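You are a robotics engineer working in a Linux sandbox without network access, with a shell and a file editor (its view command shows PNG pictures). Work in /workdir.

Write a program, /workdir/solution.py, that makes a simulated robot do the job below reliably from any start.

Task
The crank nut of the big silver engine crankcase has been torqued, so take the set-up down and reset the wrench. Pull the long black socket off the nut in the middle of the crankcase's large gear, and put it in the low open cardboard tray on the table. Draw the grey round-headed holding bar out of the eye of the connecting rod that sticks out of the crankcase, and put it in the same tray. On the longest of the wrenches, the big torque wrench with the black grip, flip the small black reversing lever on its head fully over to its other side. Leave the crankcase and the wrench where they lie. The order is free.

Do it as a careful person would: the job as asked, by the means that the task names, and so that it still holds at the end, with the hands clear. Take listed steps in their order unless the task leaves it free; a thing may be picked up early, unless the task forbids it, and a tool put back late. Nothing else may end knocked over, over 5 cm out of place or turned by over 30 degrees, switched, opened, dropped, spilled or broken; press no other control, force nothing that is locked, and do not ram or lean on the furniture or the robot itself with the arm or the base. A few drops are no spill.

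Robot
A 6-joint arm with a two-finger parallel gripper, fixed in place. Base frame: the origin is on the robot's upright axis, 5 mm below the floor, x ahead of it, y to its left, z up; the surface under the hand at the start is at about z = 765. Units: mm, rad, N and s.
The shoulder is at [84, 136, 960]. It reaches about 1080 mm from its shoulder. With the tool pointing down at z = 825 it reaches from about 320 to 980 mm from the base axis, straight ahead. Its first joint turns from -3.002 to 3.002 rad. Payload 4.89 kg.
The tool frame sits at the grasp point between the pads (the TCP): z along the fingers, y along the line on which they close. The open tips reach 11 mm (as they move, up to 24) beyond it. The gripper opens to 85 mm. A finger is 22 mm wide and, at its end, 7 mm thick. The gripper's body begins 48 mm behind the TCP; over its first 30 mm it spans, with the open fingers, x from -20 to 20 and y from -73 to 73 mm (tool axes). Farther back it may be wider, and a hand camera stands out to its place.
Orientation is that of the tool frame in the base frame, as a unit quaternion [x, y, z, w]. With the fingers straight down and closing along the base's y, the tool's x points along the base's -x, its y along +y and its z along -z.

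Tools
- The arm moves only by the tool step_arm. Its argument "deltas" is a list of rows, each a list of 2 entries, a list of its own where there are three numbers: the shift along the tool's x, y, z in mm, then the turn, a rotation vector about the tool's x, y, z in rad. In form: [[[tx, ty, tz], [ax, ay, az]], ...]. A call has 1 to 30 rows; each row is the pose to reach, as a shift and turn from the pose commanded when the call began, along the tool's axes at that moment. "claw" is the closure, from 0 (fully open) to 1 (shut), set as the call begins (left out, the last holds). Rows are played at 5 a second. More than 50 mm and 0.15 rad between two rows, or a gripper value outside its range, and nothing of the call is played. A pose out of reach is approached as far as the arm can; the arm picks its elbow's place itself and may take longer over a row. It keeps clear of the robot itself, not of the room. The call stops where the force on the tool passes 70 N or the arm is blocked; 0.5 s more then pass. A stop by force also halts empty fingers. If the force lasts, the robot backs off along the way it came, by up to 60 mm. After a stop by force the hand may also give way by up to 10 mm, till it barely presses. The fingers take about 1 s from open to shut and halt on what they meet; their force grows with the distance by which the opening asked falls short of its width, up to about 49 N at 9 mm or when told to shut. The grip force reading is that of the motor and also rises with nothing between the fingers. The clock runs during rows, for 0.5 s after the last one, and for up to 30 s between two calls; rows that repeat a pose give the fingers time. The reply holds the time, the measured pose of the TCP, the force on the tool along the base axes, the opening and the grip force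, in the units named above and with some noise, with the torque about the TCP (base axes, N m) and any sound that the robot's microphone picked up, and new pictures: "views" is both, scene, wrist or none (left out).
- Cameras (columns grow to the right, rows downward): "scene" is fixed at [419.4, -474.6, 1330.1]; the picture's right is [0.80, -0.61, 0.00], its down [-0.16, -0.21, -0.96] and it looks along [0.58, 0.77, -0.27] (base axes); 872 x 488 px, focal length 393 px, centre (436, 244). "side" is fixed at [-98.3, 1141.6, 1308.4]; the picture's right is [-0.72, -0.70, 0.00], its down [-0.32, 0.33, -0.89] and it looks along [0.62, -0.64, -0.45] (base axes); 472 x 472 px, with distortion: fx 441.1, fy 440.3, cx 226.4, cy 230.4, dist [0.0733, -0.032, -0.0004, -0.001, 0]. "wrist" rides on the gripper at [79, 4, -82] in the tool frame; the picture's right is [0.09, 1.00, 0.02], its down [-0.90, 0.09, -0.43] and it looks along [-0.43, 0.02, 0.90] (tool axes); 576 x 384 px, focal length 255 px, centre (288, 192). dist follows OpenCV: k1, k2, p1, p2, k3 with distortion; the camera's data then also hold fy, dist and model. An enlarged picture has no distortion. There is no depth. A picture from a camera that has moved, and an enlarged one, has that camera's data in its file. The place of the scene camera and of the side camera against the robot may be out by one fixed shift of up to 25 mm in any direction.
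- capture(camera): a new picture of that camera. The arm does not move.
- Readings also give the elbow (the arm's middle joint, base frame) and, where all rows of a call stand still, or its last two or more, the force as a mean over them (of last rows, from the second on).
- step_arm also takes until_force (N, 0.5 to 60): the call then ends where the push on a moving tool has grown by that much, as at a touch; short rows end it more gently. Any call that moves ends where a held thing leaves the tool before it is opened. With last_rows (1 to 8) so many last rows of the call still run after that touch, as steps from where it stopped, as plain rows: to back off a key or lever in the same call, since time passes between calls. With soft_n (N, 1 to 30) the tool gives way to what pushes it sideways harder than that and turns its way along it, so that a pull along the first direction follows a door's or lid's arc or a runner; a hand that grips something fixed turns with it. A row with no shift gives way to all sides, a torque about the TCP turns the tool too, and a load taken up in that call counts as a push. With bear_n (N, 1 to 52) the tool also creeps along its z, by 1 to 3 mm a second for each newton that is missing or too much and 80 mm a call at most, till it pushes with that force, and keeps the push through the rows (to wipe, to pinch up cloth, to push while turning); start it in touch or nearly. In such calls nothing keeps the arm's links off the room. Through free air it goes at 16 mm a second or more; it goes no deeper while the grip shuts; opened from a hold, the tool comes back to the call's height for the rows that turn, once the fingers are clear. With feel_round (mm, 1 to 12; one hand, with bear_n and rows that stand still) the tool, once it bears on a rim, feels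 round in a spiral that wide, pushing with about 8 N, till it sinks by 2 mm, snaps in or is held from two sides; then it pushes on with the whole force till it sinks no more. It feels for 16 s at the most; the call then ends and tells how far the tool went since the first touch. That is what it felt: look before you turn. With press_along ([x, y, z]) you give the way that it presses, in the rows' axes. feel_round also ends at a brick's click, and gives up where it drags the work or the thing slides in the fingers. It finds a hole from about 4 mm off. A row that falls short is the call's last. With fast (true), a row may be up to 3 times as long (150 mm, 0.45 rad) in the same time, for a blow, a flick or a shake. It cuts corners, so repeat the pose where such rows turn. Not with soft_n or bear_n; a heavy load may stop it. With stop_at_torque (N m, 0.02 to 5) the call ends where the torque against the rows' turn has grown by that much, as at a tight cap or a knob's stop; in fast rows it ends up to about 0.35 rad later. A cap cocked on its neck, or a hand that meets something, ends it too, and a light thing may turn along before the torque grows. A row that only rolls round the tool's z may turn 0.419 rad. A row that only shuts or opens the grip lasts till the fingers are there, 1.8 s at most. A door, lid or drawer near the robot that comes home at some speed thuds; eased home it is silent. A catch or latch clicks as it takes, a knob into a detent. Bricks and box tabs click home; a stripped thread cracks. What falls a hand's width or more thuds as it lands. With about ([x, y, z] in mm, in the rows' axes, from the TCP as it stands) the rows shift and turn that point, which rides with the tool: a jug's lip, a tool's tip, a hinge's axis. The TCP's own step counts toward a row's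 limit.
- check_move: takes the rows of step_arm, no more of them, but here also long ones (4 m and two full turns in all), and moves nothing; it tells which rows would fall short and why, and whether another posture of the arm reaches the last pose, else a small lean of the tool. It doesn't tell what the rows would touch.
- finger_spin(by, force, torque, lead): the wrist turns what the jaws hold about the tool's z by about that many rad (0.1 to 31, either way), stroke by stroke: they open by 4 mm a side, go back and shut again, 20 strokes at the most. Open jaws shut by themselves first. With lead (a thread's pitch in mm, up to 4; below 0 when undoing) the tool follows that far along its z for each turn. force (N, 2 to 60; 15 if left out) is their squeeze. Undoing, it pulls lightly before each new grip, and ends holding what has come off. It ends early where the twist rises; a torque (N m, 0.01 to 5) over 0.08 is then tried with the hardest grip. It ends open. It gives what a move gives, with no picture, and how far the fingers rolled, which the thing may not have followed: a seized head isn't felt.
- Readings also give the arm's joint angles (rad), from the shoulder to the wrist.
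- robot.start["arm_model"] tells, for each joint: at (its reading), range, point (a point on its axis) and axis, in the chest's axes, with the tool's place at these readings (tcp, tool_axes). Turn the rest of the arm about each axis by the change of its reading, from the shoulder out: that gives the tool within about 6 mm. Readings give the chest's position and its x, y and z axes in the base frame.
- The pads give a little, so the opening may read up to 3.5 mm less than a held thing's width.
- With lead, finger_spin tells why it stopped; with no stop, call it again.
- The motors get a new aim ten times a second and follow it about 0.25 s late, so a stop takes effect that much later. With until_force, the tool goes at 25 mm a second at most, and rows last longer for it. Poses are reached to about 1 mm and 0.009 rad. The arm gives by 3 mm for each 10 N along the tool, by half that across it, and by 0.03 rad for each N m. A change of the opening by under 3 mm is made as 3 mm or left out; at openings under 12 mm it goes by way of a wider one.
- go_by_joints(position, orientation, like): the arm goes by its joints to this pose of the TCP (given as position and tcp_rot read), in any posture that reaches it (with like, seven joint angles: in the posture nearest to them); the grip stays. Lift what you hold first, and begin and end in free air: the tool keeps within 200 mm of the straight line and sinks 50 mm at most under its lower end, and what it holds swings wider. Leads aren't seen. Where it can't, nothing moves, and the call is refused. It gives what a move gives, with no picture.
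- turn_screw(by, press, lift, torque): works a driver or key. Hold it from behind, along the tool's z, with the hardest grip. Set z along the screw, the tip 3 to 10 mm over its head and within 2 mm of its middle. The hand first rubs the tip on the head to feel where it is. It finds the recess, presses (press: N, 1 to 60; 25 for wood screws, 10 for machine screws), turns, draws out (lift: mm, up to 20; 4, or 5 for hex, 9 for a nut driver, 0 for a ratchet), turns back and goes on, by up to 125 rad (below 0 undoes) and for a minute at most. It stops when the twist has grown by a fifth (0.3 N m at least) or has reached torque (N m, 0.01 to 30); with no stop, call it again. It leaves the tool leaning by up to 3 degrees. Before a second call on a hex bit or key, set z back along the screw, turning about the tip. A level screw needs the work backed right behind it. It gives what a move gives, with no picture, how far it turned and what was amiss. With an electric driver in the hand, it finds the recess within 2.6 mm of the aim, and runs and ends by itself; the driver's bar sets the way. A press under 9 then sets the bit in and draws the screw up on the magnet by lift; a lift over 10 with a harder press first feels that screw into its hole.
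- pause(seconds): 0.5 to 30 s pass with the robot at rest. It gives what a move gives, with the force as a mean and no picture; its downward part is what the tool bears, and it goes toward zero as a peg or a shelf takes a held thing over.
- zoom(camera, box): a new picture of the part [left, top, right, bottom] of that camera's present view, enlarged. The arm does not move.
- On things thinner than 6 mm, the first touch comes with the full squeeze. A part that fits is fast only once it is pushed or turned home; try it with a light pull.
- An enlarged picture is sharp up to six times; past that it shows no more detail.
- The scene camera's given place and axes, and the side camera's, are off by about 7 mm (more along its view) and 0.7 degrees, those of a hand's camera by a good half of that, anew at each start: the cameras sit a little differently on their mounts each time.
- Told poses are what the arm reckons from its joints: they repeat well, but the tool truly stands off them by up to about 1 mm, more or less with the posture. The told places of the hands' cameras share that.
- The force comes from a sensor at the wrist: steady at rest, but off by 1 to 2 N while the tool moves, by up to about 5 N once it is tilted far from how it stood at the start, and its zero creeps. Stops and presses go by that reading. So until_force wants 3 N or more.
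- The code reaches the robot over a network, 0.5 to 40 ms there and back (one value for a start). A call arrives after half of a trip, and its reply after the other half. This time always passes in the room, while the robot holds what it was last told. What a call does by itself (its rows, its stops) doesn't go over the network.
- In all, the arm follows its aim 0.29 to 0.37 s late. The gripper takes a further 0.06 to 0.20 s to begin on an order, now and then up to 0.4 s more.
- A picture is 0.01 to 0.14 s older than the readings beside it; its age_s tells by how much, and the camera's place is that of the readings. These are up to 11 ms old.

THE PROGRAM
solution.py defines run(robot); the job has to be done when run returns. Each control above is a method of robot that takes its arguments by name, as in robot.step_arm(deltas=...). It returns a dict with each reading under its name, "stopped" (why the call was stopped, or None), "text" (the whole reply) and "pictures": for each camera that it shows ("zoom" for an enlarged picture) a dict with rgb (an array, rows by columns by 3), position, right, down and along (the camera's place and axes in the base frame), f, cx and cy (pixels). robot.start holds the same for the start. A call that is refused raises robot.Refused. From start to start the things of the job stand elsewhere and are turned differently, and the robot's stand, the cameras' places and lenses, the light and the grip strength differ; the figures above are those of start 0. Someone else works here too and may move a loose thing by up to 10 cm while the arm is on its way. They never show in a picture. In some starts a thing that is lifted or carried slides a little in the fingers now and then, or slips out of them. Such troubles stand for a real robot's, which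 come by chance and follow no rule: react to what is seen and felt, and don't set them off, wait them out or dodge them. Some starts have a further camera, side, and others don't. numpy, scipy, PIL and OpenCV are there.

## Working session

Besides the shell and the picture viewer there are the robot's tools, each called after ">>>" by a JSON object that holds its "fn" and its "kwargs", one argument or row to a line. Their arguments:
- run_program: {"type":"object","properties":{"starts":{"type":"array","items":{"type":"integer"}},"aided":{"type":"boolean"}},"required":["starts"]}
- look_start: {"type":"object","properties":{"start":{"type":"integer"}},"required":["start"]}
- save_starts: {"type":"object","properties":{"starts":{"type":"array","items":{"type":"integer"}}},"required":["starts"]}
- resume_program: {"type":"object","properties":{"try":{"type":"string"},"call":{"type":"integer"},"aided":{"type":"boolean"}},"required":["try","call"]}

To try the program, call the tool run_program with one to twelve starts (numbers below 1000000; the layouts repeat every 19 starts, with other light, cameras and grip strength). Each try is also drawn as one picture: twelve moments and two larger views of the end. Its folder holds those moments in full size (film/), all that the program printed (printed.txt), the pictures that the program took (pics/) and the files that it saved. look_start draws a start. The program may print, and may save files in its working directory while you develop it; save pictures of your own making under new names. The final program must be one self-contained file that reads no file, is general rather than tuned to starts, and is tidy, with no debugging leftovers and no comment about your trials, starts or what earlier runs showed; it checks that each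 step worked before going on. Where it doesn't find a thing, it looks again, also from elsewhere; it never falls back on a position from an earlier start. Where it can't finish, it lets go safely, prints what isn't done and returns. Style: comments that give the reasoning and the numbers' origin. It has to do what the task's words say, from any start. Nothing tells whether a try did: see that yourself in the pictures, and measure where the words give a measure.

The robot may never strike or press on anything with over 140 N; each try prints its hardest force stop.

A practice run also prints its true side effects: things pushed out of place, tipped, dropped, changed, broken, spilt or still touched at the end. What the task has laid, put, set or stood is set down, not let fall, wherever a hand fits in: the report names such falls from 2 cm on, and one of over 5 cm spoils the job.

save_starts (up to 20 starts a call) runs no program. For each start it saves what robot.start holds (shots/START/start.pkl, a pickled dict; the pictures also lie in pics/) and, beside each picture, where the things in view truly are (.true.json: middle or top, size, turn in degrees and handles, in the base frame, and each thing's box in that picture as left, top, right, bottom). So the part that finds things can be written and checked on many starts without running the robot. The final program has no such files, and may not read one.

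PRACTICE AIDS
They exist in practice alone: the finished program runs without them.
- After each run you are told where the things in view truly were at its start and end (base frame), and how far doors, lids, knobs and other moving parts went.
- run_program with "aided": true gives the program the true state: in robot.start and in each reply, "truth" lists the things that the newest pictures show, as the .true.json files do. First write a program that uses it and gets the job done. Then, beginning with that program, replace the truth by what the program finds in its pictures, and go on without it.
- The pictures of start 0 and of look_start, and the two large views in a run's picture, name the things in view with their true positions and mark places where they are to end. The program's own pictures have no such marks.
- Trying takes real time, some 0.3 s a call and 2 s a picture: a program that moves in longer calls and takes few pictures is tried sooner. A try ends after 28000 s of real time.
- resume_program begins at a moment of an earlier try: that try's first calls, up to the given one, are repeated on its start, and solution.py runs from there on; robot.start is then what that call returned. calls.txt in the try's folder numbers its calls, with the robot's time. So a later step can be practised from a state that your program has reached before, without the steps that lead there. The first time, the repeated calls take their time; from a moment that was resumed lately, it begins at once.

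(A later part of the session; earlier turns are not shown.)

View /workdir/runs/024_start2006/pics/089_zoom.png

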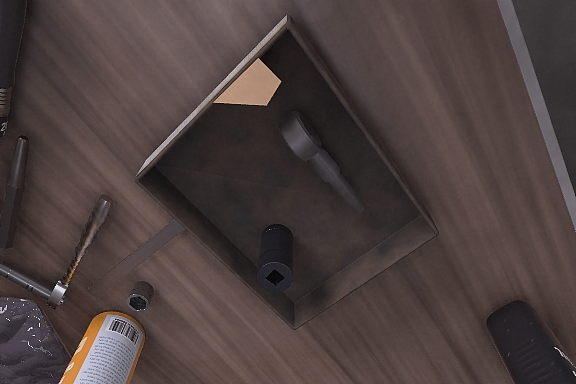

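View /workdir/runs/024_start2006/film.png

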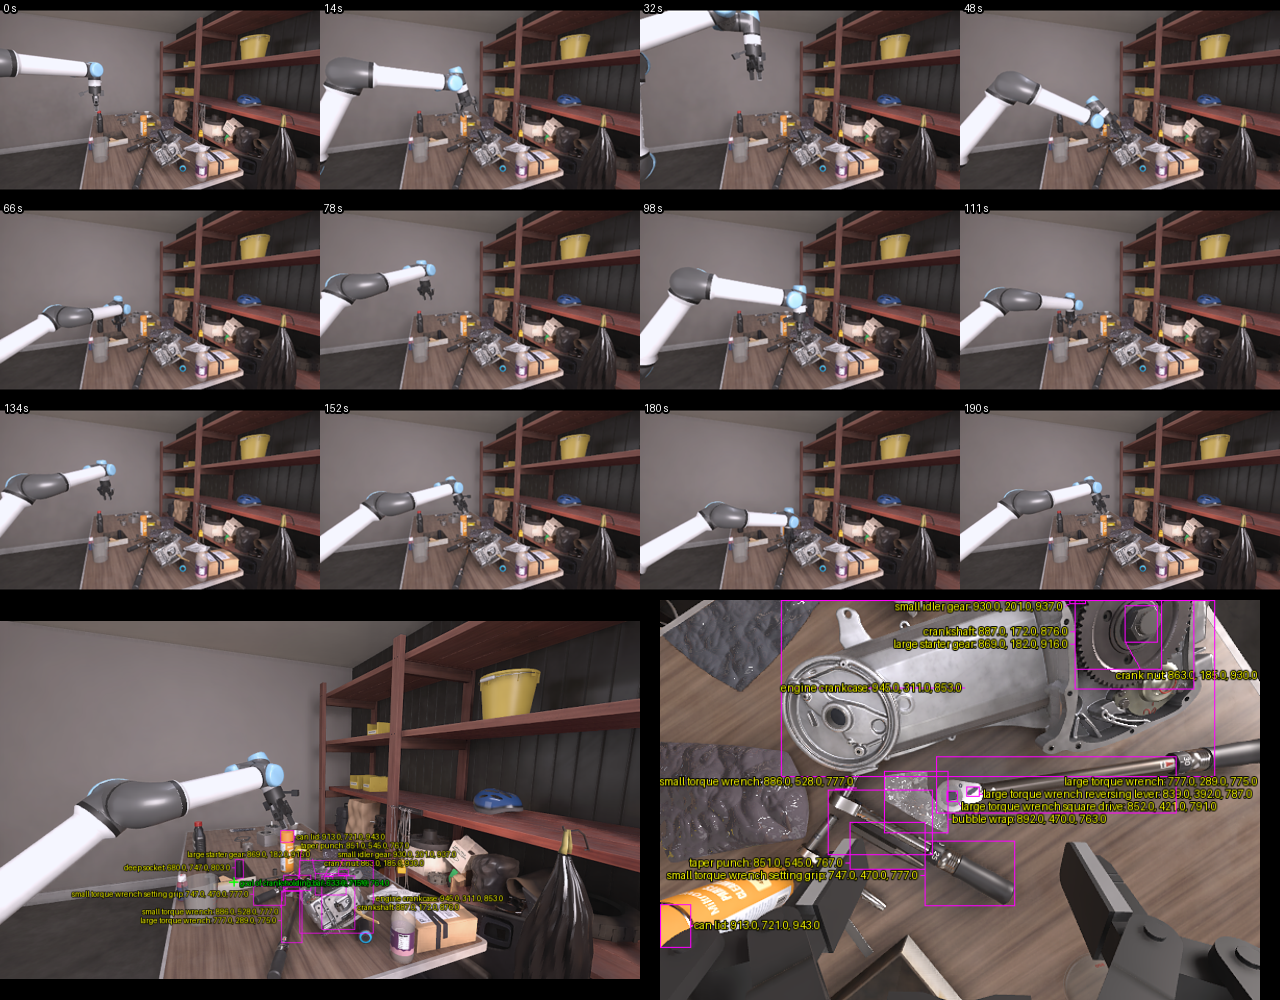

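>>> {"fn": "run_program", "kwargs": {
  "starts": [2013,2014,2015,2016,2017,2018,2019,2020,2021,2022,2023,2024]
}}

```text
start 2013: the program ran to its end; ended at 184 s after 93 calls; force stops 0; side effects: none; picture: runs/025_start2013/film.png
truly, at the start (base frame, mm): deep socket middle [758.0, 240.0, 952.0], turned -105.0 degrees; card tray top [368.0, 790.0, 755.0], turned -173.0 degrees; crank holding bar middle [762.0, 137.0, 890.0], turned -108.0 degrees; large torque wrench reversing lever middle [718.0, 439.0, 778.0], turned to -0.0 degrees (shut 0.0, open 50.0); lube cap middle [526.0, 173.0, 843.0], turned 59.0 degrees; large starter gear middle [780.0, 231.0, 908.0], turned to 0.0 degrees (shut 0.0, open 360.0); connecting rod middle [772.0, 169.0, 868.0], turned to -12.3 degrees (shut 0.0, open 360.0); assembly lube bottle middle [526.0, 173.0, 798.0], turned 59.0 degrees; small idler gear middle [837.0, 258.0, 928.0], turned to -0.0 degrees (shut 0.0, open 360.0); large torque wrench setting grip middle [574.0, 106.0, 770.0], turned to 0.0 degrees (shut 0.0, open 270.0); crankshaft middle [798.0, 224.0, 867.0], turned to -0.2 degrees (shut 0.0, open 360.0); chain tensioner guide middle [827.0, 88.0, 866.0], turned to -0.0 degrees (shut 0.0, open 12.0); bottle cap middle [894.0, 38.0, 940.0], turned -31.0 degrees; cam chain middle [730.0, 137.0, 800.0], turned to -3.1 degrees (shut -100.0, open 100.0); cam chain middle [751.0, 136.0, 810.0], turned to -5.5 degrees (shut -100.0, open 100.0); cam chain middle [775.0, 135.0, 821.0], turned to 1.4 degrees (shut -100.0, open 100.0)
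truly, at the end (base frame, mm): deep socket middle [407.0, 821.0, 794.0], turned 15.0 degrees; card tray top [368.0, 790.0, 755.0], turned -173.0 degrees; crank holding bar middle [327.0, 776.0, 770.0], turned 7.0 degrees; large torque wrench reversing lever middle [723.0, 437.0, 778.0], turned to 50.0 degrees (shut 0.0, open 50.0); large torque wrench square drive middle [733.0, 467.0, 783.0], turned to -0.0 degrees (shut 0.0, open 360.0); small idler gear middle [837.0, 258.0, 928.0], turned to -0.0 degrees (shut 0.0, open 360.0); small torque wrench setting grip middle [623.0, 503.0, 768.0], turned to 0.0 degrees (shut 0.0, open 270.0); large starter gear middle [780.0, 231.0, 908.0], turned to 0.0 degrees (shut 0.0, open 360.0); engine crankcase middle [840.0, 369.0, 845.0], turned -105.0 degrees; bubble wrap middle [768.0, 520.0, 755.0]; small torque wrench middle [755.0, 578.0, 769.0], turned -150.0 degrees; can lid middle [758.0, 772.0, 934.0], turned -12.0 degrees; small torque wrench reversing lever middle [797.0, 589.0, 771.0], turned to 0.0 degrees (shut 0.0, open 50.0); taper punch middle [719.0, 590.0, 758.0], turned 119.0 degrees; large torque wrench middle [674.0, 328.0, 766.0], turned -113.0 degrees; extension bar middle [829.0, 579.0, 769.0], turned -150.0 degrees
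truly, parts that move: large torque wrench reversing lever turns from 0 (shut) to 50 (open) degrees: -0 at the start, -0 to 50 on the way, 50 at the end; large starter gear turns from 0 (shut) to 360 (open) degrees: 0 at the start, 0 to 0 on the way, 0 at the end; connecting rod turns from 0 (shut) to 360 (open) degrees: -12.3 at the start, -12.3 to -12.2 on the way, -12.3 at the end; small idler gear turns from 0 (shut) to 360 (open) degrees: -0 at the start, -0 to -0 on the way, -0 at the end; large torque wrench setting grip turns from 0 (shut) to 270 (open) degrees: 0 at the start, 0 to 0 on the way, 0 at the end; crankshaft turns from 0 (shut) to 360 (open) degrees: -0.2 at the start, -0.2 to -0.2 on the way, -0.2 at the end; chain tensioner guide turns from 0 (shut) to 12 (open) degrees: -0 at the start, -0 to -0 on the way, -0 at the end; cam chain turns from -100 (shut) to 100 (open) degrees: -3.1 at the start, -3.1 to -3.1 on the way, -3.1 at the end
Done: socket and bar are in the tray, the lever is over.

start 2014: the program ran to its end; ended at 204 s after 102 calls; force stops 0; side effects: none; picture: runs/025_start2014/film.png
truly, at the start (base frame, mm): deep socket middle [805.0, 268.0, 965.0], turned -105.0 degrees; card tray top [453.0, 805.0, 769.0], turned 134.0 degrees; crank holding bar middle [808.0, 165.0, 903.0], turned -109.0 degrees; measuring jug middle [420.0, 438.0, 837.0], turned -67.0 degrees
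truly, at the end (base frame, mm): deep socket middle [502.0, 791.0, 808.0], turned -38.0 degrees; card tray top [453.0, 805.0, 769.0], turned 134.0 degrees; crank holding bar middle [420.0, 831.0, 783.0], turned -47.0 degrees; large torque wrench reversing lever middle [771.0, 466.0, 791.0], turned to 50.0 degrees (shut 0.0, open 50.0); large torque wrench square drive middle [781.0, 495.0, 796.0], turned to -0.0 degrees (shut 0.0, open 360.0); crank nut middle [820.0, 262.0, 935.0], turned -105.0 degrees; small idler gear middle [884.0, 286.0, 942.0], turned to -0.0 degrees (shut 0.0, open 360.0); small torque wrench setting grip middle [672.0, 532.0, 782.0], turned to 0.0 degrees (shut 0.0, open 270.0); large starter gear middle [826.0, 260.0, 921.0], turned to 0.0 degrees (shut 0.0, open 360.0); engine crankcase middle [888.0, 397.0, 858.0], turned -105.0 degrees; bubble wrap middle [817.0, 548.0, 768.0]; small torque wrench middle [805.0, 606.0, 782.0], turned -151.0 degrees; large torque wrench middle [719.0, 358.0, 779.0], turned -114.0 degrees; taper punch middle [768.0, 619.0, 772.0], turned 119.0 degrees; can lid middle [810.0, 801.0, 947.0], turned -13.0 degrees; extension bar middle [879.0, 607.0, 782.0], turned -151.0 degrees
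truly, parts that move: large starter gear turns from 0 (shut) to 360 (open) degrees: 0 at the start, 0 to 0 on the way, 0 at the end; small idler gear turns from 0 (shut) to 360 (open) degrees: -0 at the start, -0 to -0 on the way, -0 at the end; crankshaft turns from 0 (shut) to 360 (open) degrees: -0.2 at the start, -0.2 to -0.2 on the way, -0.2 at the end; connecting rod turns from 0 (shut) to 360 (open) degrees: -12.3 at the start, -12.3 to -12.3 on the way, -12.3 at the end; cam chain turns from -100 (shut) to 100 (open) degrees: -1.5 at the start, -1.5 to -1.5 on the way, -1.5 at the end; cam chain turns from -100 (shut) to 100 (open) degrees: 1.4 at the start, 1.4 to 1.4 on the way, 1.4 at the end; chain tensioner guide turns from 0 (shut) to 12 (open) degrees: -0 at the start, -0 to -0 on the way, -0 at the end; cam chain turns from -100 (shut) to 100 (open) degrees: -5.5 at the start, -5.6 to -5.5 on the way, -5.6 at the end
Done: socket and bar are in the tray, the lever is over.

start 2015: the program ran to its end; ended at 180 s after 90 calls; force stops 0; side effects: none; picture: runs/025_start2015/film.png
truly, at the start (base frame, mm): deep socket middle [811.0, 202.0, 969.0], turned -109.0 degrees; card tray top [453.0, 397.0, 772.0], turned -69.0 degrees; crank holding bar middle [808.0, 98.0, 907.0], turned -112.0 degrees; large torque wrench setting grip middle [618.0, 80.0, 787.0], turned to 0.0 degrees (shut 0.0, open 270.0); large starter gear middle [831.0, 192.0, 924.0], turned to 0.0 degrees (shut 0.0, open 360.0); connecting rod middle [820.0, 129.0, 885.0], turned to -12.3 degrees (shut 0.0, open 360.0); cam chain middle [775.0, 101.0, 816.0], turned to -3.1 degrees (shut -100.0, open 100.0); chain tensioner guide middle [869.0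, 45.0, 882.0], turned to -0.0 degrees (shut 0.0, open 12.0); cam chain middle [796.0, 98.0, 826.0], turned to -5.5 degrees (shut -100.0, open 100.0); cam chain middle [820.0, 95.0, 838.0], turned to 1.4 degrees (shut -100.0, open 100.0); bottle cap middle [933.0, -19.0, 956.0], turned -21.0 degrees; crankshaft middle [850.0, 183.0, 884.0], turned to -0.2 degrees (shut 0.0, open 360.0); cam chain middle [846.0, 92.0, 850.0], turned to -1.5 degrees (shut -100.0, open 100.0); small idler gear middle [891.0, 214.0, 945.0], turned to -0.0 degrees (shut 0.0, open 360.0)
truly, at the end (base frame, mm): deep socket middle [494.0, 366.0, 811.0], turned -61.0 degrees; card tray top [454.0, 397.0, 772.0], turned -69.0 degrees; crank holding bar middle [439.0, 430.0, 787.0], turned -69.0 degrees; large torque wrench reversing lever middle [790.0, 399.0, 795.0], turned to 50.0 degrees (shut 0.0, open 50.0); large torque wrench square drive middle [802.0, 428.0, 799.0], turned to 0.0 degrees (shut 0.0, open 360.0); small idler gear middle [891.0, 214.0, 945.0], turned to -0.0 degrees (shut 0.0, open 360.0); crank nut middle [825.0, 195.0, 938.0], turned -109.0 degrees; engine crankcase middle [901.0, 325.0, 861.0], turned -109.0 degrees; large starter gear middle [831.0, 192.0, 924.0], turned to 0.0 degrees (shut 0.0, open 360.0); small torque wrench setting grip middle [694.0, 473.0, 785.0], turned to 0.0 degrees (shut 0.0, open 270.0); bubble wrap middle [839.0, 480.0, 771.0]; small torque wrench middle [831.0, 538.0, 785.0], turned -154.0 degrees; can lid middle [847.0, 733.0, 951.0], turned -16.0 degrees; taper punch middle [795.0, 554.0, 775.0], turned 115.0 degrees; large torque wrench middle [732.0, 294.0, 783.0], turned -117.0 degrees; extension bar middle [905.0, 535.0,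 785.0], turned -154.0 degrees
truly, parts that move: large torque wrench setting grip turns from 0 (shut) to 270 (open) degrees: 0 at the start, 0 to 0 on the way, 0 at the end; large starter gear turns from 0 (shut) to 360 (open) degrees: 0 at the start, 0 to 0 on the way, 0 at the end; connecting rod turns from 0 (shut) to 360 (open) degrees: -12.3 at the start, -12.3 to -12 on the way, -12 at the end; cam chain turns from -100 (shut) to 100 (open) degrees: -3.1 at the start, -3.1 to -3.1 on the way, -3.1 at the end; chain tensioner guide turns from 0 (shut) to 12 (open) degrees: -0 at the start, -0 to -0 on the way, -0 at the end; cam chain turns from -100 (shut) to 100 (open) degrees: -5.5 at the start, -5.6 to -5.5 on the way, -5.6 at the end; cam chain turns from -100 (shut) to 100 (open) degrees: 1.4 at the start, 1.4 to 1.4 on the way, 1.4 at the end; crankshaft turns from 0 (shut) to 360 (open) degrees: -0.2 at the start, -0.5 to -0.2 on the way, -0.5 at the end
Done: socket and bar are in the tray, the lever is over.

start 2016: the program ran to its end; ended at 193 s after 96 calls; force stops 0; side effects: none; picture: runs/025_start2016/film.png
truly, at the start (base frame, mm): deep socket middle [245.0, -770.0, 964.0], turned 160.0 degrees; card tray top [664.0, -489.0, 767.0], turned -100.0 degrees; crank holding bar middle [141.0, -765.0, 902.0], turned 156.0 degrees; large torque wrench reversing lever middle [447.0, -748.0, 790.0], turned to -0.0 degrees (shut 0.0, open 50.0)
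truly, at the end (base frame, mm): deep socket middle [682.0, -537.0, 806.0], turned -91.0 degrees; card tray top [664.0, -489.0, 767.0], turned -100.0 degrees; crank holding bar middle [664.0, -455.0, 782.0], turned -100.0 degrees; large torque wrench reversing lever middle [444.0, -753.0, 790.0], turned to 50.0 degrees (shut 0.0, open 50.0); large torque wrench square drive middle [473.0, -765.0, 795.0], turned to -0.0 degrees (shut 0.0, open 360.0); crank nut middle [238.0, -784.0, 934.0], turned 160.0 degrees; small idler gear middle [256.0, -851.0, 940.0], turned to -0.0 degrees (shut 0.0, open 360.0); large starter gear middle [234.0, -791.0, 920.0], turned to 0.0 degrees (shut 0.0, open 360.0); small torque wrench setting grip middle [519.0, -660.0, 780.0], turned to 0.0 degrees (shut 0.0, open 270.0); engine crankcase middle [366.0, -863.0, 857.0], turned 160.0 degrees; bubble wrap middle [523.0, -805.0, 767.0]; small torque wrench middle [581.0, -798.0, 781.0], turned 114.0 degrees; can lid middle [775.0, -819.0, 946.0], turned -107.0 degrees; taper punch middle [597.0, -763.0, 770.0], turned 24.0 degrees; large torque wrench middle [340.0, -693.0, 778.0], turned 152.0 degrees; extension bar middle [576.0, -872.0, 781.0], turned 114.0 degrees
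truly, parts that move: large torque wrench reversing lever turns from 0 (shut) to 50 (open) degrees: -0 at the start, -0 to 50 on the way, 50 at the end; large starter gear turns from 0 (shut) to 360 (open) degrees: 0 at the start, 0 to 0 on the way, 0 at the end; small idler gear turns from 0 (shut) to 360 (open) degrees: -0 at the start, -0 to -0 on the way, -0 at the end; crankshaft turns from 0 (shut) to 360 (open) degrees: -0.2 at the start, -0.2 to -0.2 on the way, -0.2 at the end; connecting rod turns from 0 (shut) to 360 (open) degrees: -12.3 at the start, -12.3 to -12.3 on the way, -12.3 at the end; cam chain turns from -100 (shut) to 100 (open) degrees: -1.5 at the start, -1.5 to -1.5 on the way, -1.5 at the end; chain tensioner guide turns from 0 (shut) to 12 (open) degrees: -0 at the start, -0 to -0 on the way, -0 at the end; cam chain turns from -100 (shut) to 100 (open) degrees: 1.4 at the start, 1.4 to 1.4 on the way, 1.4 at the end
Done: socket and bar are in the tray, the lever is over.

start 2017: the program ran to its end; ended at 186 s after 93 calls; force stops 0; side effects: none; picture: runs/025_start2017/film.png
truly, at the start (base frame, mm): deep socket middle [812.0, 211.0, 956.0], turned -107.0 degrees; card tray top [438.0, 514.0, 760.0], turned -37.0 degrees; crank holding bar middle [812.0, 108.0, 894.0], turned -111.0 degrees; large torque wrench reversing lever middle [780.0, 412.0, 782.0], turned to -0.0 degrees (shut 0.0, open 50.0); large torque wrench setting grip middle [623.0, 85.0, 774.0], turned to 0.0 degrees (shut 0.0, open 270.0); large starter gear middle [833.0, 202.0, 912.0], turned to 0.0 degrees (shut 0.0, open 360.0)
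truly, at the end (base frame, mm): deep socket middle [488.0, 510.0, 799.0], turned -25.0 degrees; card tray top [438.0, 514.0, 760.0], turned -37.0 degrees; crank holding bar middle [401.0, 546.0, 774.0], turned -38.0 degrees; large torque wrench reversing lever middle [785.0, 409.0, 782.0], turned to 50.0 degrees (shut 0.0, open 50.0); large torque wrench square drive middle [796.0, 438.0, 787.0], turned to 0.0 degrees (shut 0.0, open 360.0); crank nut middle [827.0, 205.0, 926.0], turned -107.0 degrees; small idler gear middle [892.0, 226.0, 932.0], turned to -0.0 degrees (shut 0.0, open 360.0); large starter gear middle [833.0, 202.0, 912.0], turned to 0.0 degrees (shut 0.0, open 360.0); small torque wrench setting grip middle [688.0, 479.0, 772.0], turned to 0.0 degrees (shut 0.0, open 270.0); engine crankcase middle [899.0, 337.0, 849.0], turned -107.0 degrees; bubble wrap middle [832.0, 491.0, 759.0]; small torque wrench middle [822.0, 549.0, 773.0], turned -153.0 degrees; large torque wrench middle [729.0, 303.0, 770.0], turned -116.0 degrees; taper punch middle [786.0, 563.0, 763.0], turned 117.0 degrees; can lid middle [833.0, 743.0, 938.0], turned -14.0 degrees; extension bar middle [896.0, 548.0, 773.0], turned -153.0 degrees
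truly, parts that move: large torque wrench reversing lever turns from 0 (shut) to 50 (open) degrees: -0 at the start, -0 to 50 on the way, 50 at the end; large torque wrench setting grip turns from 0 (shut) to 270 (open) degrees: 0 at the start, 0 to 0 on the way, 0 at the end; large starter gear turns from 0 (shut) to 360 (open) degrees: 0 at the start, 0 to 0 on the way, 0 at the end; small idler gear turns from 0 (shut) to 360 (open) degrees: -0 at the start, -0 to -0 on the way, -0 at the end; crankshaft turns from 0 (shut) to 360 (open) degrees: -0.2 at the start, -0.2 to -0.2 on the way, -0.2 at the end; connecting rod turns from 0 (shut) to 360 (open) degrees: -12.3 at the start, -12.3 to -12.3 on the way, -12.3 at the end; cam chain turns from -100 (shut) to 100 (open) degrees: -1.5 at the start, -1.5 to -1.5 on the way, -1.5 at the end; cam chain turns from -100 (shut) to 100 (open) degrees: 1.4 at the start, 1.4 to 1.4 on the way, 1.4 at the end
Done: socket and bar are in the tray, the lever is over.

start 2018: the program ran to its end; ended at 186 s after 89 calls; force stops 0; side effects: none; picture: runs/025_start2018/film.png
truly, at the start (base frame, mm): deep socket middle [780.0, 291.0, 965.0], turned -105.0 degrees; card tray top [456.0, 751.0, 768.0], turned -28.0 degrees; crank holding bar middle [784.0, 187.0, 903.0], turned -108.0 degrees; large torque wrench reversing lever middle [739.0, 490.0, 791.0], turned to -0.0 degrees (shut 0.0, open 50.0)
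truly, at the end (base frame, mm): deep socket middle [502.0, 754.0, 807.0], turned -20.0 degrees; card tray top [457.0, 753.0, 768.0], turned -29.0 degrees; crank holding bar middle [408.0, 769.0, 782.0], turned -29.0 degrees; large torque wrench reversing lever middle [744.0, 488.0, 791.0], turned to 50.0 degrees (shut 0.0, open 50.0); large torque wrench square drive middle [754.0, 517.0, 795.0], turned to -0.0 degrees (shut 0.0, open 360.0); crank nut middle [795.0, 285.0, 934.0], turned -105.0 degrees; small idler gear middle [859.0, 309.0, 941.0], turned to -0.0 degrees (shut 0.0, open 360.0); small torque wrench setting grip middle [645.0, 553.0, 781.0], turned to 0.0 degrees (shut 0.0, open 270.0); large starter gear middle [801.0, 282.0, 920.0], turned to 0.0 degrees (shut 0.0, open 360.0); engine crankcase middle [861.0, 420.0, 857.0], turned -105.0 degrees; bubble wrap middle [789.0, 571.0, 767.0]; large torque wrench middle [694.0, 379.0, 779.0], turned -113.0 degrees; small torque wrench middle [776.0, 628.0, 781.0], turned -150.0 degrees; taper punch middle [740.0, 641.0, 771.0], turned 119.0 degrees; small torque wrench reversing lever middle [818.0, 639.0, 784.0], turned to 0.0 degrees (shut 0.0, open 50.0); can lid middle [779.0, 823.0, 947.0], turned -12.0 degrees
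truly, parts that move: large torque wrench reversing lever turns from 0 (shut) to 50 (open) degrees: -0 at the start, -0 to 50 on the way, 50 at the end; large starter gear turns from 0 (shut) to 360 (open) degrees: 0 at the start, 0 to 0 on the way, 0 at the end; small idler gear turns from 0 (shut) to 360 (open) degrees: -0 at the start, -0 to -0 on the way, -0 at the end; crankshaft turns from 0 (shut) to 360 (open) degrees: -0.2 at the start, -0.2 to -0.2 on the way, -0.2 at the end; connecting rod turns from 0 (shut) to 360 (open) degrees: -12.3 at the start, -12.3 to -12.3 on the way, -12.3 at the end; cam chain turns from -100 (shut) to 100 (open) degrees: 1.4 at the start, 1.4 to 1.4 on the way, 1.4 at the end; chain tensioner guide turns from 0 (shut) to 12 (open) degrees: -0 at the start, -0 to -0 on the way, -0 at the end; cam chain turns from -100 (shut) to 100 (open) degrees: -5.5 at the start, -5.6 to -5.5 on the way, -5.6 at the end
Done: socket and bar are in the tray, the lever is over.

start 2019: the program ran to its end; ended at 201 s after 102 calls; force stops 0; side effects: none; picture: runs/025_start2019/film.png
truly, at the start (base frame, mm): deep socket middle [694.0, -521.0, 957.0], turned -157.0 degrees; card tray top [851.0, 112.0, 761.0], turned 149.0 degrees; crank holding bar middle [614.0, -588.0, 895.0], turned -161.0 degrees; large torque wrench reversing lever middle [826.0, -368.0, 783.0], turned to -0.0 degrees (shut 0.0, open 50.0)
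truly, at the end (base frame, mm): deep socket middle [852.0, 63.0, 800.0], turned -98.0 degrees; card tray top [851.0, 112.0, 761.0], turned 149.0 degrees; crank holding bar middle [875.0, 147.0, 776.0], turned -121.0 degrees; large torque wrench reversing lever middle [828.0, -373.0, 783.0], turned to 50.0 degrees (shut 0.0, open 50.0); large torque wrench square drive middle [857.0, -362.0, 788.0], turned to -0.0 degrees (shut 0.0, open 360.0); crank nut middle [698.0, -537.0, 927.0], turned -157.0 degrees; small idler gear middle [756.0, -573.0, 934.0], turned to -0.0 degrees (shut 0.0, open 360.0); large starter gear middle [700.0, -543.0, 913.0], turned to 0.0 degrees (shut 0.0, open 360.0); small torque wrench setting grip middle [819.0, -254.0, 774.0], turned to 0.0 degrees (shut 0.0, open 270.0); engine crankcase middle [846.0, -507.0, 850.0], turned -157.0 degrees; bubble wrap middle [921.0, -357.0, 760.0]; small torque wrench middle [959.0, -312.0, 774.0], turned 157.0 degrees; large torque wrench middle [711.0, -401.0, 771.0], turned -165.0 degrees; taper punch middle [946.0, -275.0, 764.0], turned 67.0 degrees; can lid middle [1115.0, -196.0, 939.0], turned -65.0 degrees; crankshaft middle [705.0, -563.0, 873.0], turned to -0.2 degrees (shut 0.0, open 360.0)
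truly, parts that move: large torque wrench reversing lever turns from 0 (shut) to 50 (open) degrees: -0 at the start, -0 to 50 on the way, 50 at the end; large starter gear turns from 0 (shut) to 360 (open) degrees: 0 at the start, 0 to 0 on the way, 0 at the end; small idler gear turns from 0 (shut) to 360 (open) degrees: -0 at the start, -0 to -0 on the way, -0 at the end; crankshaft turns from 0 (shut) to 360 (open) degrees: -0.2 at the start, -0.2 to -0.2 on the way, -0.2 at the end; connecting rod turns from 0 (shut) to 360 (open) degrees: -12.3 at the start, -12.3 to -12.3 on the way, -12.3 at the end; cam chain turns from -100 (shut) to 100 (open) degrees: -1.5 at the start, -1.5 to -1.5 on the way, -1.5 at the end; cam chain turns from -100 (shut) to 100 (open) degrees: 1.4 at the start, 1.4 to 1.4 on the way, 1.4 at the end; chain tensioner guide turns from 0 (shut) to 12 (open) degrees: -0 at the start, -0 to -0 on the way, -0 at the end
Done: socket and bar are in the tray, the lever is over.

start 2020: the program ran to its end; ended at 179 s after 90 calls; force stops 0; side effects: none; picture: runs/025_start2020/film.png
truly, at the start (base frame, mm): deep socket middle [828.0, 134.0, 960.0], turned -114.0 degrees; card tray top [523.0, 612.0, 764.0], turned 152.0 degrees; crank holding bar middle [816.0, 31.0, 898.0], turned -118.0 degrees; large torque wrench reversing lever middle [820.0, 337.0, 786.0], turned to -0.0 degrees (shut 0.0, open 50.0); large starter gear middle [848.0, 122.0, 916.0], turned to 0.0 degrees (shut 0.0, open 360.0); large torque wrench setting grip middle [626.0, 31.0, 779.0], turned to 0.0 degrees (shut 0.0, open 270.0); connecting rod middle [831.0, 61.0, 877.0], turned to -12.3 degrees (shut 0.0, open 360.0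)
truly, at the end (base frame, mm): deep socket middle [576.0, 612.0, 803.0], turned -19.0 degrees; card tray top [523.0, 612.0, 764.0], turned 152.0 degrees; crank holding bar middle [487.0, 631.0, 779.0], turned -28.0 degrees; large torque wrench reversing lever middle [825.0, 334.0, 786.0], turned to 50.0 degrees (shut 0.0, open 50.0); large torque wrench square drive middle [839.0, 362.0, 791.0], turned to -0.0 degrees (shut 0.0, open 360.0); small idler gear middle [910.0, 139.0, 937.0], turned to -0.0 degrees (shut 0.0, open 360.0); crank nut middle [842.0, 126.0, 930.0], turned -114.0 degrees; engine crankcase middle [930.0, 249.0, 853.0], turned -114.0 degrees; small torque wrench setting grip middle [737.0, 415.0, 777.0], turned to 0.0 degrees (shut 0.0, open 270.0); large starter gear middle [848.0, 122.0, 916.0], turned to 0.0 degrees (shut 0.0, open 360.0); bubble wrap middle [882.0, 409.0, 763.0]; small torque wrench middle [879.0, 468.0, 777.0], turned -160.0 degrees; can lid middle [913.0, 659.0, 942.0], turned -21.0 degrees; taper punch middle [845.0, 486.0, 767.0], turned 110.0 degrees; extension bar middle [953.0, 458.0, 777.0], turned -160.0 degrees; large torque wrench middle [759.0, 234.0, 774.0], turned -122.0 degrees
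truly, parts that move: large torque wrench reversing lever turns from 0 (shut) to 50 (open) degrees: -0 at the start, -0 to 50 on the way, 50 at the end; large starter gear turns from 0 (shut) to 360 (open) degrees: 0 at the start, 0 to 0 on the way, 0 at the end; large torque wrench setting grip turns from 0 (shut) to 270 (open) degrees: 0 at the start, 0 to 0 on the way, 0 at the end; connecting rod turns from 0 (shut) to 360 (open) degrees: -12.3 at the start, -12.3 to -12.1 on the way, -12.3 at the end; small idler gear turns from 0 (shut) to 360 (open) degrees: -0 at the start, -0 to -0 on the way, -0 at the end; crankshaft turns from 0 (shut) to 360 (open) degrees: -0.2 at the start, -0.2 to -0.2 on the way, -0.2 at the end; cam chain turns from -100 (shut) to 100 (open) degrees: -1.5 at the start, -1.5 to -1.5 on the way, -1.5 at the end; cam chain turns from -100 (shut) to 100 (open) degrees: 1.4 at the start, 1.4 to 1.4 on the way, 1.4 at the end
Done: socket and bar are in the tray, the lever is over.

start 2021: the program ran to its end; ended at 186 s after 90 calls; force stops 0; side effects: none; picture: runs/025_start2021/film.png
truly, at the start (base frame, mm): deep socket middle [817.0, 234.0, 962.0], turned -106.0 degrees; card tray top [496.0, 566.0, 765.0], turned -91.0 degrees; crank holding bar middle [819.0, 130.0, 900.0], turned -110.0 degrees; large torque wrench reversing lever middle [781.0, 434.0, 788.0], turned to -0.0 degrees (shut 0.0, open 50.0)
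truly, at the end (base frame, mm): deep socket middle [541.0, 592.0, 804.0], turned 6.0 degrees; card tray top [496.0, 566.0, 765.0], turned -91.0 degrees; crank holding bar middle [451.0, 564.0, 780.0], turned -2.0 degrees; large torque wrench reversing lever middle [787.0, 430.0, 788.0], turned to 50.0 degrees (shut 0.0, open 50.0); large torque wrench square drive middle [797.0, 460.0, 792.0], turned to -0.0 degrees (shut 0.0, open 360.0); crank nut middle [832.0, 228.0, 931.0], turned -106.0 degrees; small idler gear middle [896.0, 250.0, 938.0], turned to -0.0 degrees (shut 0.0, open 360.0); small torque wrench setting grip middle [688.0, 499.0, 778.0], turned to 0.0 degrees (shut 0.0, open 270.0); large starter gear middle [838.0, 225.0, 917.0], turned to 0.0 degrees (shut 0.0, open 360.0); engine crankcase middle [901.0, 361.0, 854.0], turned -106.0 degrees; bubble wrap middle [832.0, 514.0, 765.0]; small torque wrench middle [821.0, 571.0, 779.0], turned -152.0 degrees; large torque wrench middle [736.0, 322.0, 776.0], turned -114.0 degrees; taper punch middle [785.0, 585.0, 768.0], turned 118.0 degrees; can lid middle [829.0, 766.0, 944.0], turned -14.0 degrees; crankshaft middle [856.0, 217.0, 877.0], turned to -0.2 degrees (shut 0.0, open 360.0)
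truly, parts that move: large torque wrench reversing lever turns from 0 (shut) to 50 (open) degrees: -0 at the start, -0 to 50 on the way, 50 at the end; large starter gear turns from 0 (shut) to 360 (open) degrees: 0 at the start, 0 to 0 on the way, 0 at the end; small idler gear turns from 0 (shut) to 360 (open) degrees: -0 at the start, -0 to -0 on the way, -0 at the end; crankshaft turns from 0 (shut) to 360 (open) degrees: -0.2 at the start, -0.2 to -0.2 on the way, -0.2 at the end; connecting rod turns from 0 (shut) to 360 (open) degrees: -12.3 at the start, -12.3 to -12.3 on the way, -12.3 at the end; cam chain turns from -100 (shut) to 100 (open) degrees: -1.5 at the start, -1.5 to -1.5 on the way, -1.5 at the end; cam chain turns from -100 (shut) to 100 (open) degrees: 1.4 at the start, 1.4 to 1.4 on the way, 1.4 at the end; chain tensioner guide turns from 0 (shut) to 12 (open) degrees: -0 at the start, -0 to -0 on the way, -0 at the end
Done: socket and bar are in the tray, the lever is over.

start 2022: the program ran to its end; ended at 190 s after 93 calls; force stops 0; side effects: none; picture: runs/025_start2022/film.png
truly, at the start (base frame, mm): deep socket middle [435.0, 720.0, 952.0], turned -63.0 degrees; card tray top [37.0, 630.0, 756.0], turned -24.0 degrees; crank holding bar middle [508.0, 647.0, 890.0], turned -66.0 degrees; large torque wrench reversing lever middle [271.0, 840.0, 778.0], turned to -0.0 degrees (shut 0.0, open 50.0); lid middle [267.0, 393.0, 967.0], turned 79.0 degrees; motor oil bottle middle [267.0, 392.0, 863.0], turned 79.0 degrees; large torque wrench setting grip middle [389.0, 497.0, 770.0], turned to 0.0 degrees (shut 0.0, open 270.0); large starter gear middle [457.0, 728.0, 908.0], turned to 0.0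 degrees (shut 0.0, open 360.0); connecting rod middle [494.0, 677.0, 868.0], turned to -12.3 degrees (shut 0.0, open 360.0); cam chain middle [483.0, 625.0, 800.0], turned to -3.1 degrees (shut -100.0, open 100.0); chain tensioner guide middle [588.0, 654.0, 866.0], turned to -0.0 degrees (shut 0.0, open 12.0); cam chain middle [500.0, 638.0, 810.0], turned to -5.5 degrees (shut -100.0, open 100.0)
truly, at the end (base frame, mm): deep socket middle [87.0, 639.0, 795.0], turned -16.0 degrees; card tray top [37.0, 630.0, 756.0], turned -24.0 degrees; crank holding bar middle [0.0, 651.0, 770.0], turned -24.0 degrees; large torque wrench reversing lever middle [277.0, 843.0, 778.0], turned to 50.0 degrees (shut 0.0, open 50.0); large torque wrench square drive middle [264.0, 871.0, 783.0], turned to -0.0 degrees (shut 0.0, open 360.0); crank nut middle [450.0, 726.0, 922.0], turned -63.0 degrees; small idler gear middle [482.0, 787.0, 928.0], turned to -0.0 degrees (shut 0.0, open 360.0); large starter gear middle [457.0, 728.0, 908.0], turned to 0.0 degrees (shut 0.0, open 360.0); engine crankcase middle [408.0, 871.0, 845.0], turned -62.0 degrees; small torque wrench setting grip middle [159.0, 824.0, 769.0], turned to 0.0 degrees (shut 0.0, open 270.0); bubble wrap middle [254.0, 934.0, 755.0]; small torque wrench middle [206.0, 968.0, 769.0], turned -108.0 degrees; large torque wrench middle [315.0, 729.0, 766.0], turned -70.0 degrees; taper punch middle [170.0, 953.0, 758.0], turned 162.0 degrees; can lid middle [77.0, 1114.0, 934.0], turned 30.0 degrees; crankshaft middle [476.0, 735.0, 868.0], turned to -0.2 degrees (shut 0.0, open 360.0)
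truly, parts that move: large torque wrench reversing lever turns from 0 (shut) to 50 (open) degrees: -0 at the start, -0 to 50 on the way, 50 at the end; large torque wrench setting grip turns from 0 (shut) to 270 (open) degrees: 0 at the start, 0 to 0 on the way, 0 at the end; large starter gear turns from 0 (shut) to 360 (open) degrees: 0 at the start, 0 to 0 on the way, 0 at the end; connecting rod turns from 0 (shut) to 360 (open) degrees: -12.3 at the start, -12.3 to -12.3 on the way, -12.3 at the end; cam chain turns from -100 (shut) to 100 (open) degrees: -3.1 at the start, -3.1 to -3.1 on the way, -3.1 at the end; chain tensioner guide turns from 0 (shut) to 12 (open) degrees: -0 at the start, -0 to -0 on the way, -0 at the end; cam chain turns from -100 (shut) to 100 (open) degrees: -5.5 at the start, -5.6 to -5.5 on the way, -5.6 at the end; small idler gear turns from 0 (shut) to 360 (open) degrees: -0 at the start, -0 to -0 on the way, -0 at the end
Done: socket and bar are in the tray, the lever is over.

start 2023: the program ran to its end; ended at 187 s after 93 calls; force stops 0; side effects: none; picture: runs/025_start2023/film.png
truly, at the start (base frame, mm): deep socket middle [784.0, 162.0, 956.0], turned -111.0 degrees; card tray top [502.0, 761.0, 760.0], turned 133.0 degrees; crank holding bar middle [777.0, 59.0, 894.0], turned -114.0 degrees; large torque wrench reversing lever middle [765.0, 364.0, 782.0], turned to -0.0 degrees (shut 0.0, open 50.0); large starter gear middle [804.0, 151.0, 912.0], turned to 0.0 degrees (shut 0.0, open 360.0); connecting rod middle [791.0, 90.0, 873.0], turned to -12.3 degrees (shut 0.0, open 360.0); large torque wrench setting grip middle [587.0, 48.0, 775.0], turned to 0.0 degrees (shut 0.0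, open 270.0); crankshaft middle [822.0, 142.0, 872.0], turned to -0.2 degrees (shut 0.0, open 360.0); small idler gear middle [865.0, 172.0, 933.0], turned to -0.0 degrees (shut 0.0, open 360.0); cam chain middle [745.0, 63.0, 804.0], turned to -3.1 degrees (shut -100.0, open 100.0); cam chain middle [766.0, 60.0, 814.0], turned to -5.5 degrees (shut -100.0, open 100.0); cam chain middle [790.0, 56.0, 825.0], turned to 1.4 degrees (shut -100.0, open 100.0); cam chain middle [816.0, 52.0, 838.0], turned to -1.5 degrees (shut -100.0, open 100.0); chain tensioner guide middle [836.0, 4.0, 870.0], turned to -0.0 degrees (shut 0.0, open 12.0); bottle cap middle [903.0, -52.0, 944.0], turned -108.0 degrees; large torque wrench middle [708.0, 259.0, 770.0], turned -120.0 degrees
truly, at the end (base frame, mm): deep socket middle [552.0, 749.0, 799.0], turned -38.0 degrees; card tray top [502.0, 761.0, 760.0], turned 133.0 degrees; crank holding bar middle [470.0, 788.0, 774.0], turned -46.0 degrees; large torque wrench reversing lever middle [768.0, 362.0, 782.0], turned to 50.0 degrees (shut 0.0, open 50.0); large torque wrench square drive middle [781.0, 391.0, 787.0], turned to 0.0 degrees (shut 0.0, open 360.0); small idler gear middle [865.0, 172.0, 933.0], turned to -0.0 degrees (shut 0.0, open 360.0); crank nut middle [798.0, 155.0, 926.0], turned -111.0 degrees; can lid middle [840.0, 692.0, 938.0], turned -18.0 degrees; small torque wrench setting grip middle [677.0, 438.0, 773.0], turned to 0.0 degrees (shut 0.0, open 270.0); engine crankcase middle [879.0, 282.0, 849.0], turned -111.0 degrees; small torque wrench middle [816.0, 498.0, 773.0], turned -156.0 degrees; large starter gear middle [804.0, 151.0, 912.0], turned to 0.0 degrees (shut 0.0, open 360.0); bubble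 wrap middle [823.0, 440.0, 759.0]; small torque wrench reversing lever middle [859.0, 505.0, 775.0], turned to 0.0 degrees (shut 0.0, open 50.0); taper punch middle [781.0, 515.0, 762.0], turned 113.0 degrees; extension bar middle [890.0, 492.0, 773.0], turned -156.0 degrees
truly, parts that move: large torque wrench reversing lever turns from 0 (shut) to 50 (open) degrees: -0 at the start, -0 to 50 on the way, 50 at the end; large starter gear turns from 0 (shut) to 360 (open) degrees: 0 at the start, 0 to 0 on the way, 0 at the end; connecting rod turns from 0 (shut) to 360 (open) degrees: -12.3 at the start, -12.3 to -12.3 on the way, -12.3 at the end; large torque wrench setting grip turns from 0 (shut) to 270 (open) degrees: 0 at the start, 0 to 0 on the way, 0 at the end; crankshaft turns from 0 (shut) to 360 (open) degrees: -0.2 at the start, -0.2 to -0.2 on the way, -0.2 at the end; small idler gear turns from 0 (shut) to 360 (open) degrees: -0 at the start, -0 to -0 on the way, -0 at the end; cam chain turns from -100 (shut) to 100 (open) degrees: -3.1 at the start, -3.1 to -3.1 on the way, -3.1 at the end; cam chain turns from -100 (shut) to 100 (open) degrees: -5.5 at the start, -5.6 to -5.5 on the way, -5.6 at the end
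Done: socket and bar are in the tray, the lever is over.

start 2024: the program ran to its end; ended at 190 s after 96 calls; force stops 0; side effects: none; picture: runs/025_start2024/film.png
truly, at the start (base frame, mm): deep socket middle [748.0, -444.0, 953.0], turned -153.0 degrees; card tray top [745.0, 108.0, 756.0], turned -134.0 degrees; crank holding bar middle [674.0, -517.0, 891.0], turned -157.0 degrees; large torque wrench reversing lever middle [870.0, -282.0, 779.0], turned to -0.0 degrees (shut 0.0, open 50.0); large torque wrench setting grip middle [526.0, -397.0, 771.0], turned to 0.0 degrees (shut 0.0, open 270.0)
truly, at the end (base frame, mm): deep socket middle [796.0, 97.0, 795.0], turned -37.0 degrees; card tray top [745.0, 108.0, 756.0], turned -134.0 degrees; crank holding bar middle [713.0, 131.0, 771.0], turned -45.0 degrees; large torque wrench reversing lever middle [871.0, -288.0, 779.0], turned to 50.0 degrees (shut 0.0, open 50.0); large torque wrench square drive middle [900.0, -275.0, 784.0], turned to 0.0 degrees (shut 0.0, open 360.0); crank nut middle [754.0, -460.0, 923.0], turned -153.0 degrees; small idler gear middle [815.0, -491.0, 929.0], turned to -0.0 degrees (shut 0.0, open 360.0); large starter gear middle [756.0, -466.0, 909.0], turned to 0.0 degrees (shut 0.0, open 360.0); engine crankcase middle [899.0, -419.0, 846.0], turned -153.0 degrees; small torque wrench setting grip middle [854.0, -169.0, 769.0], turned to 0.0 degrees (shut 0.0, open 270.0); bubble wrap middle [963.0, -265.0, 756.0]; large torque wrench middle [757.0, -323.0, 767.0], turned -161.0 degrees; small torque wrench middle [998.0, -217.0, 770.0], turned 161.0 degrees; crankshaft middle [763.0, -485.0, 868.0], turned to -0.2 degrees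 (shut 0.0, open 360.0); taper punch middle [983.0, -181.0, 759.0], turned 71.0 degrees; can lid middle [1145.0, -89.0, 935.0], turned -60.0 degrees
truly, parts that move: large torque wrench reversing lever turns from 0 (shut) to 50 (open) degrees: -0 at the start, -0 to 50 on the way, 50 at the end; large torque wrench setting grip turns from 0 (shut) to 270 (open) degrees: 0 at the start, 0 to 0 on the way, 0 at the end; large starter gear turns from 0 (shut) to 360 (open) degrees: 0 at the start, 0 to 0 on the way, 0 at the end; small idler gear turns from 0 (shut) to 360 (open) degrees: -0 at the start, -0 to -0 on the way, -0 at the end; crankshaft turns from 0 (shut) to 360 (open) degrees: -0.2 at the start, -0.2 to -0.2 on the way, -0.2 at the end; connecting rod turns from 0 (shut) to 360 (open) degrees: -12.3 at the start, -12.3 to -12.3 on the way, -12.3 at the end; cam chain turns from -100 (shut) to 100 (open) degrees: -1.5 at the start, -1.5 to -1.5 on the way, -1.5 at the end; cam chain turns from -100 (shut) to 100 (open) degrees: 1.4 at the start, 1.4 to 1.4 on the way, 1.4 at the end
Done: socket and bar are in the tray, the lever is over.
```

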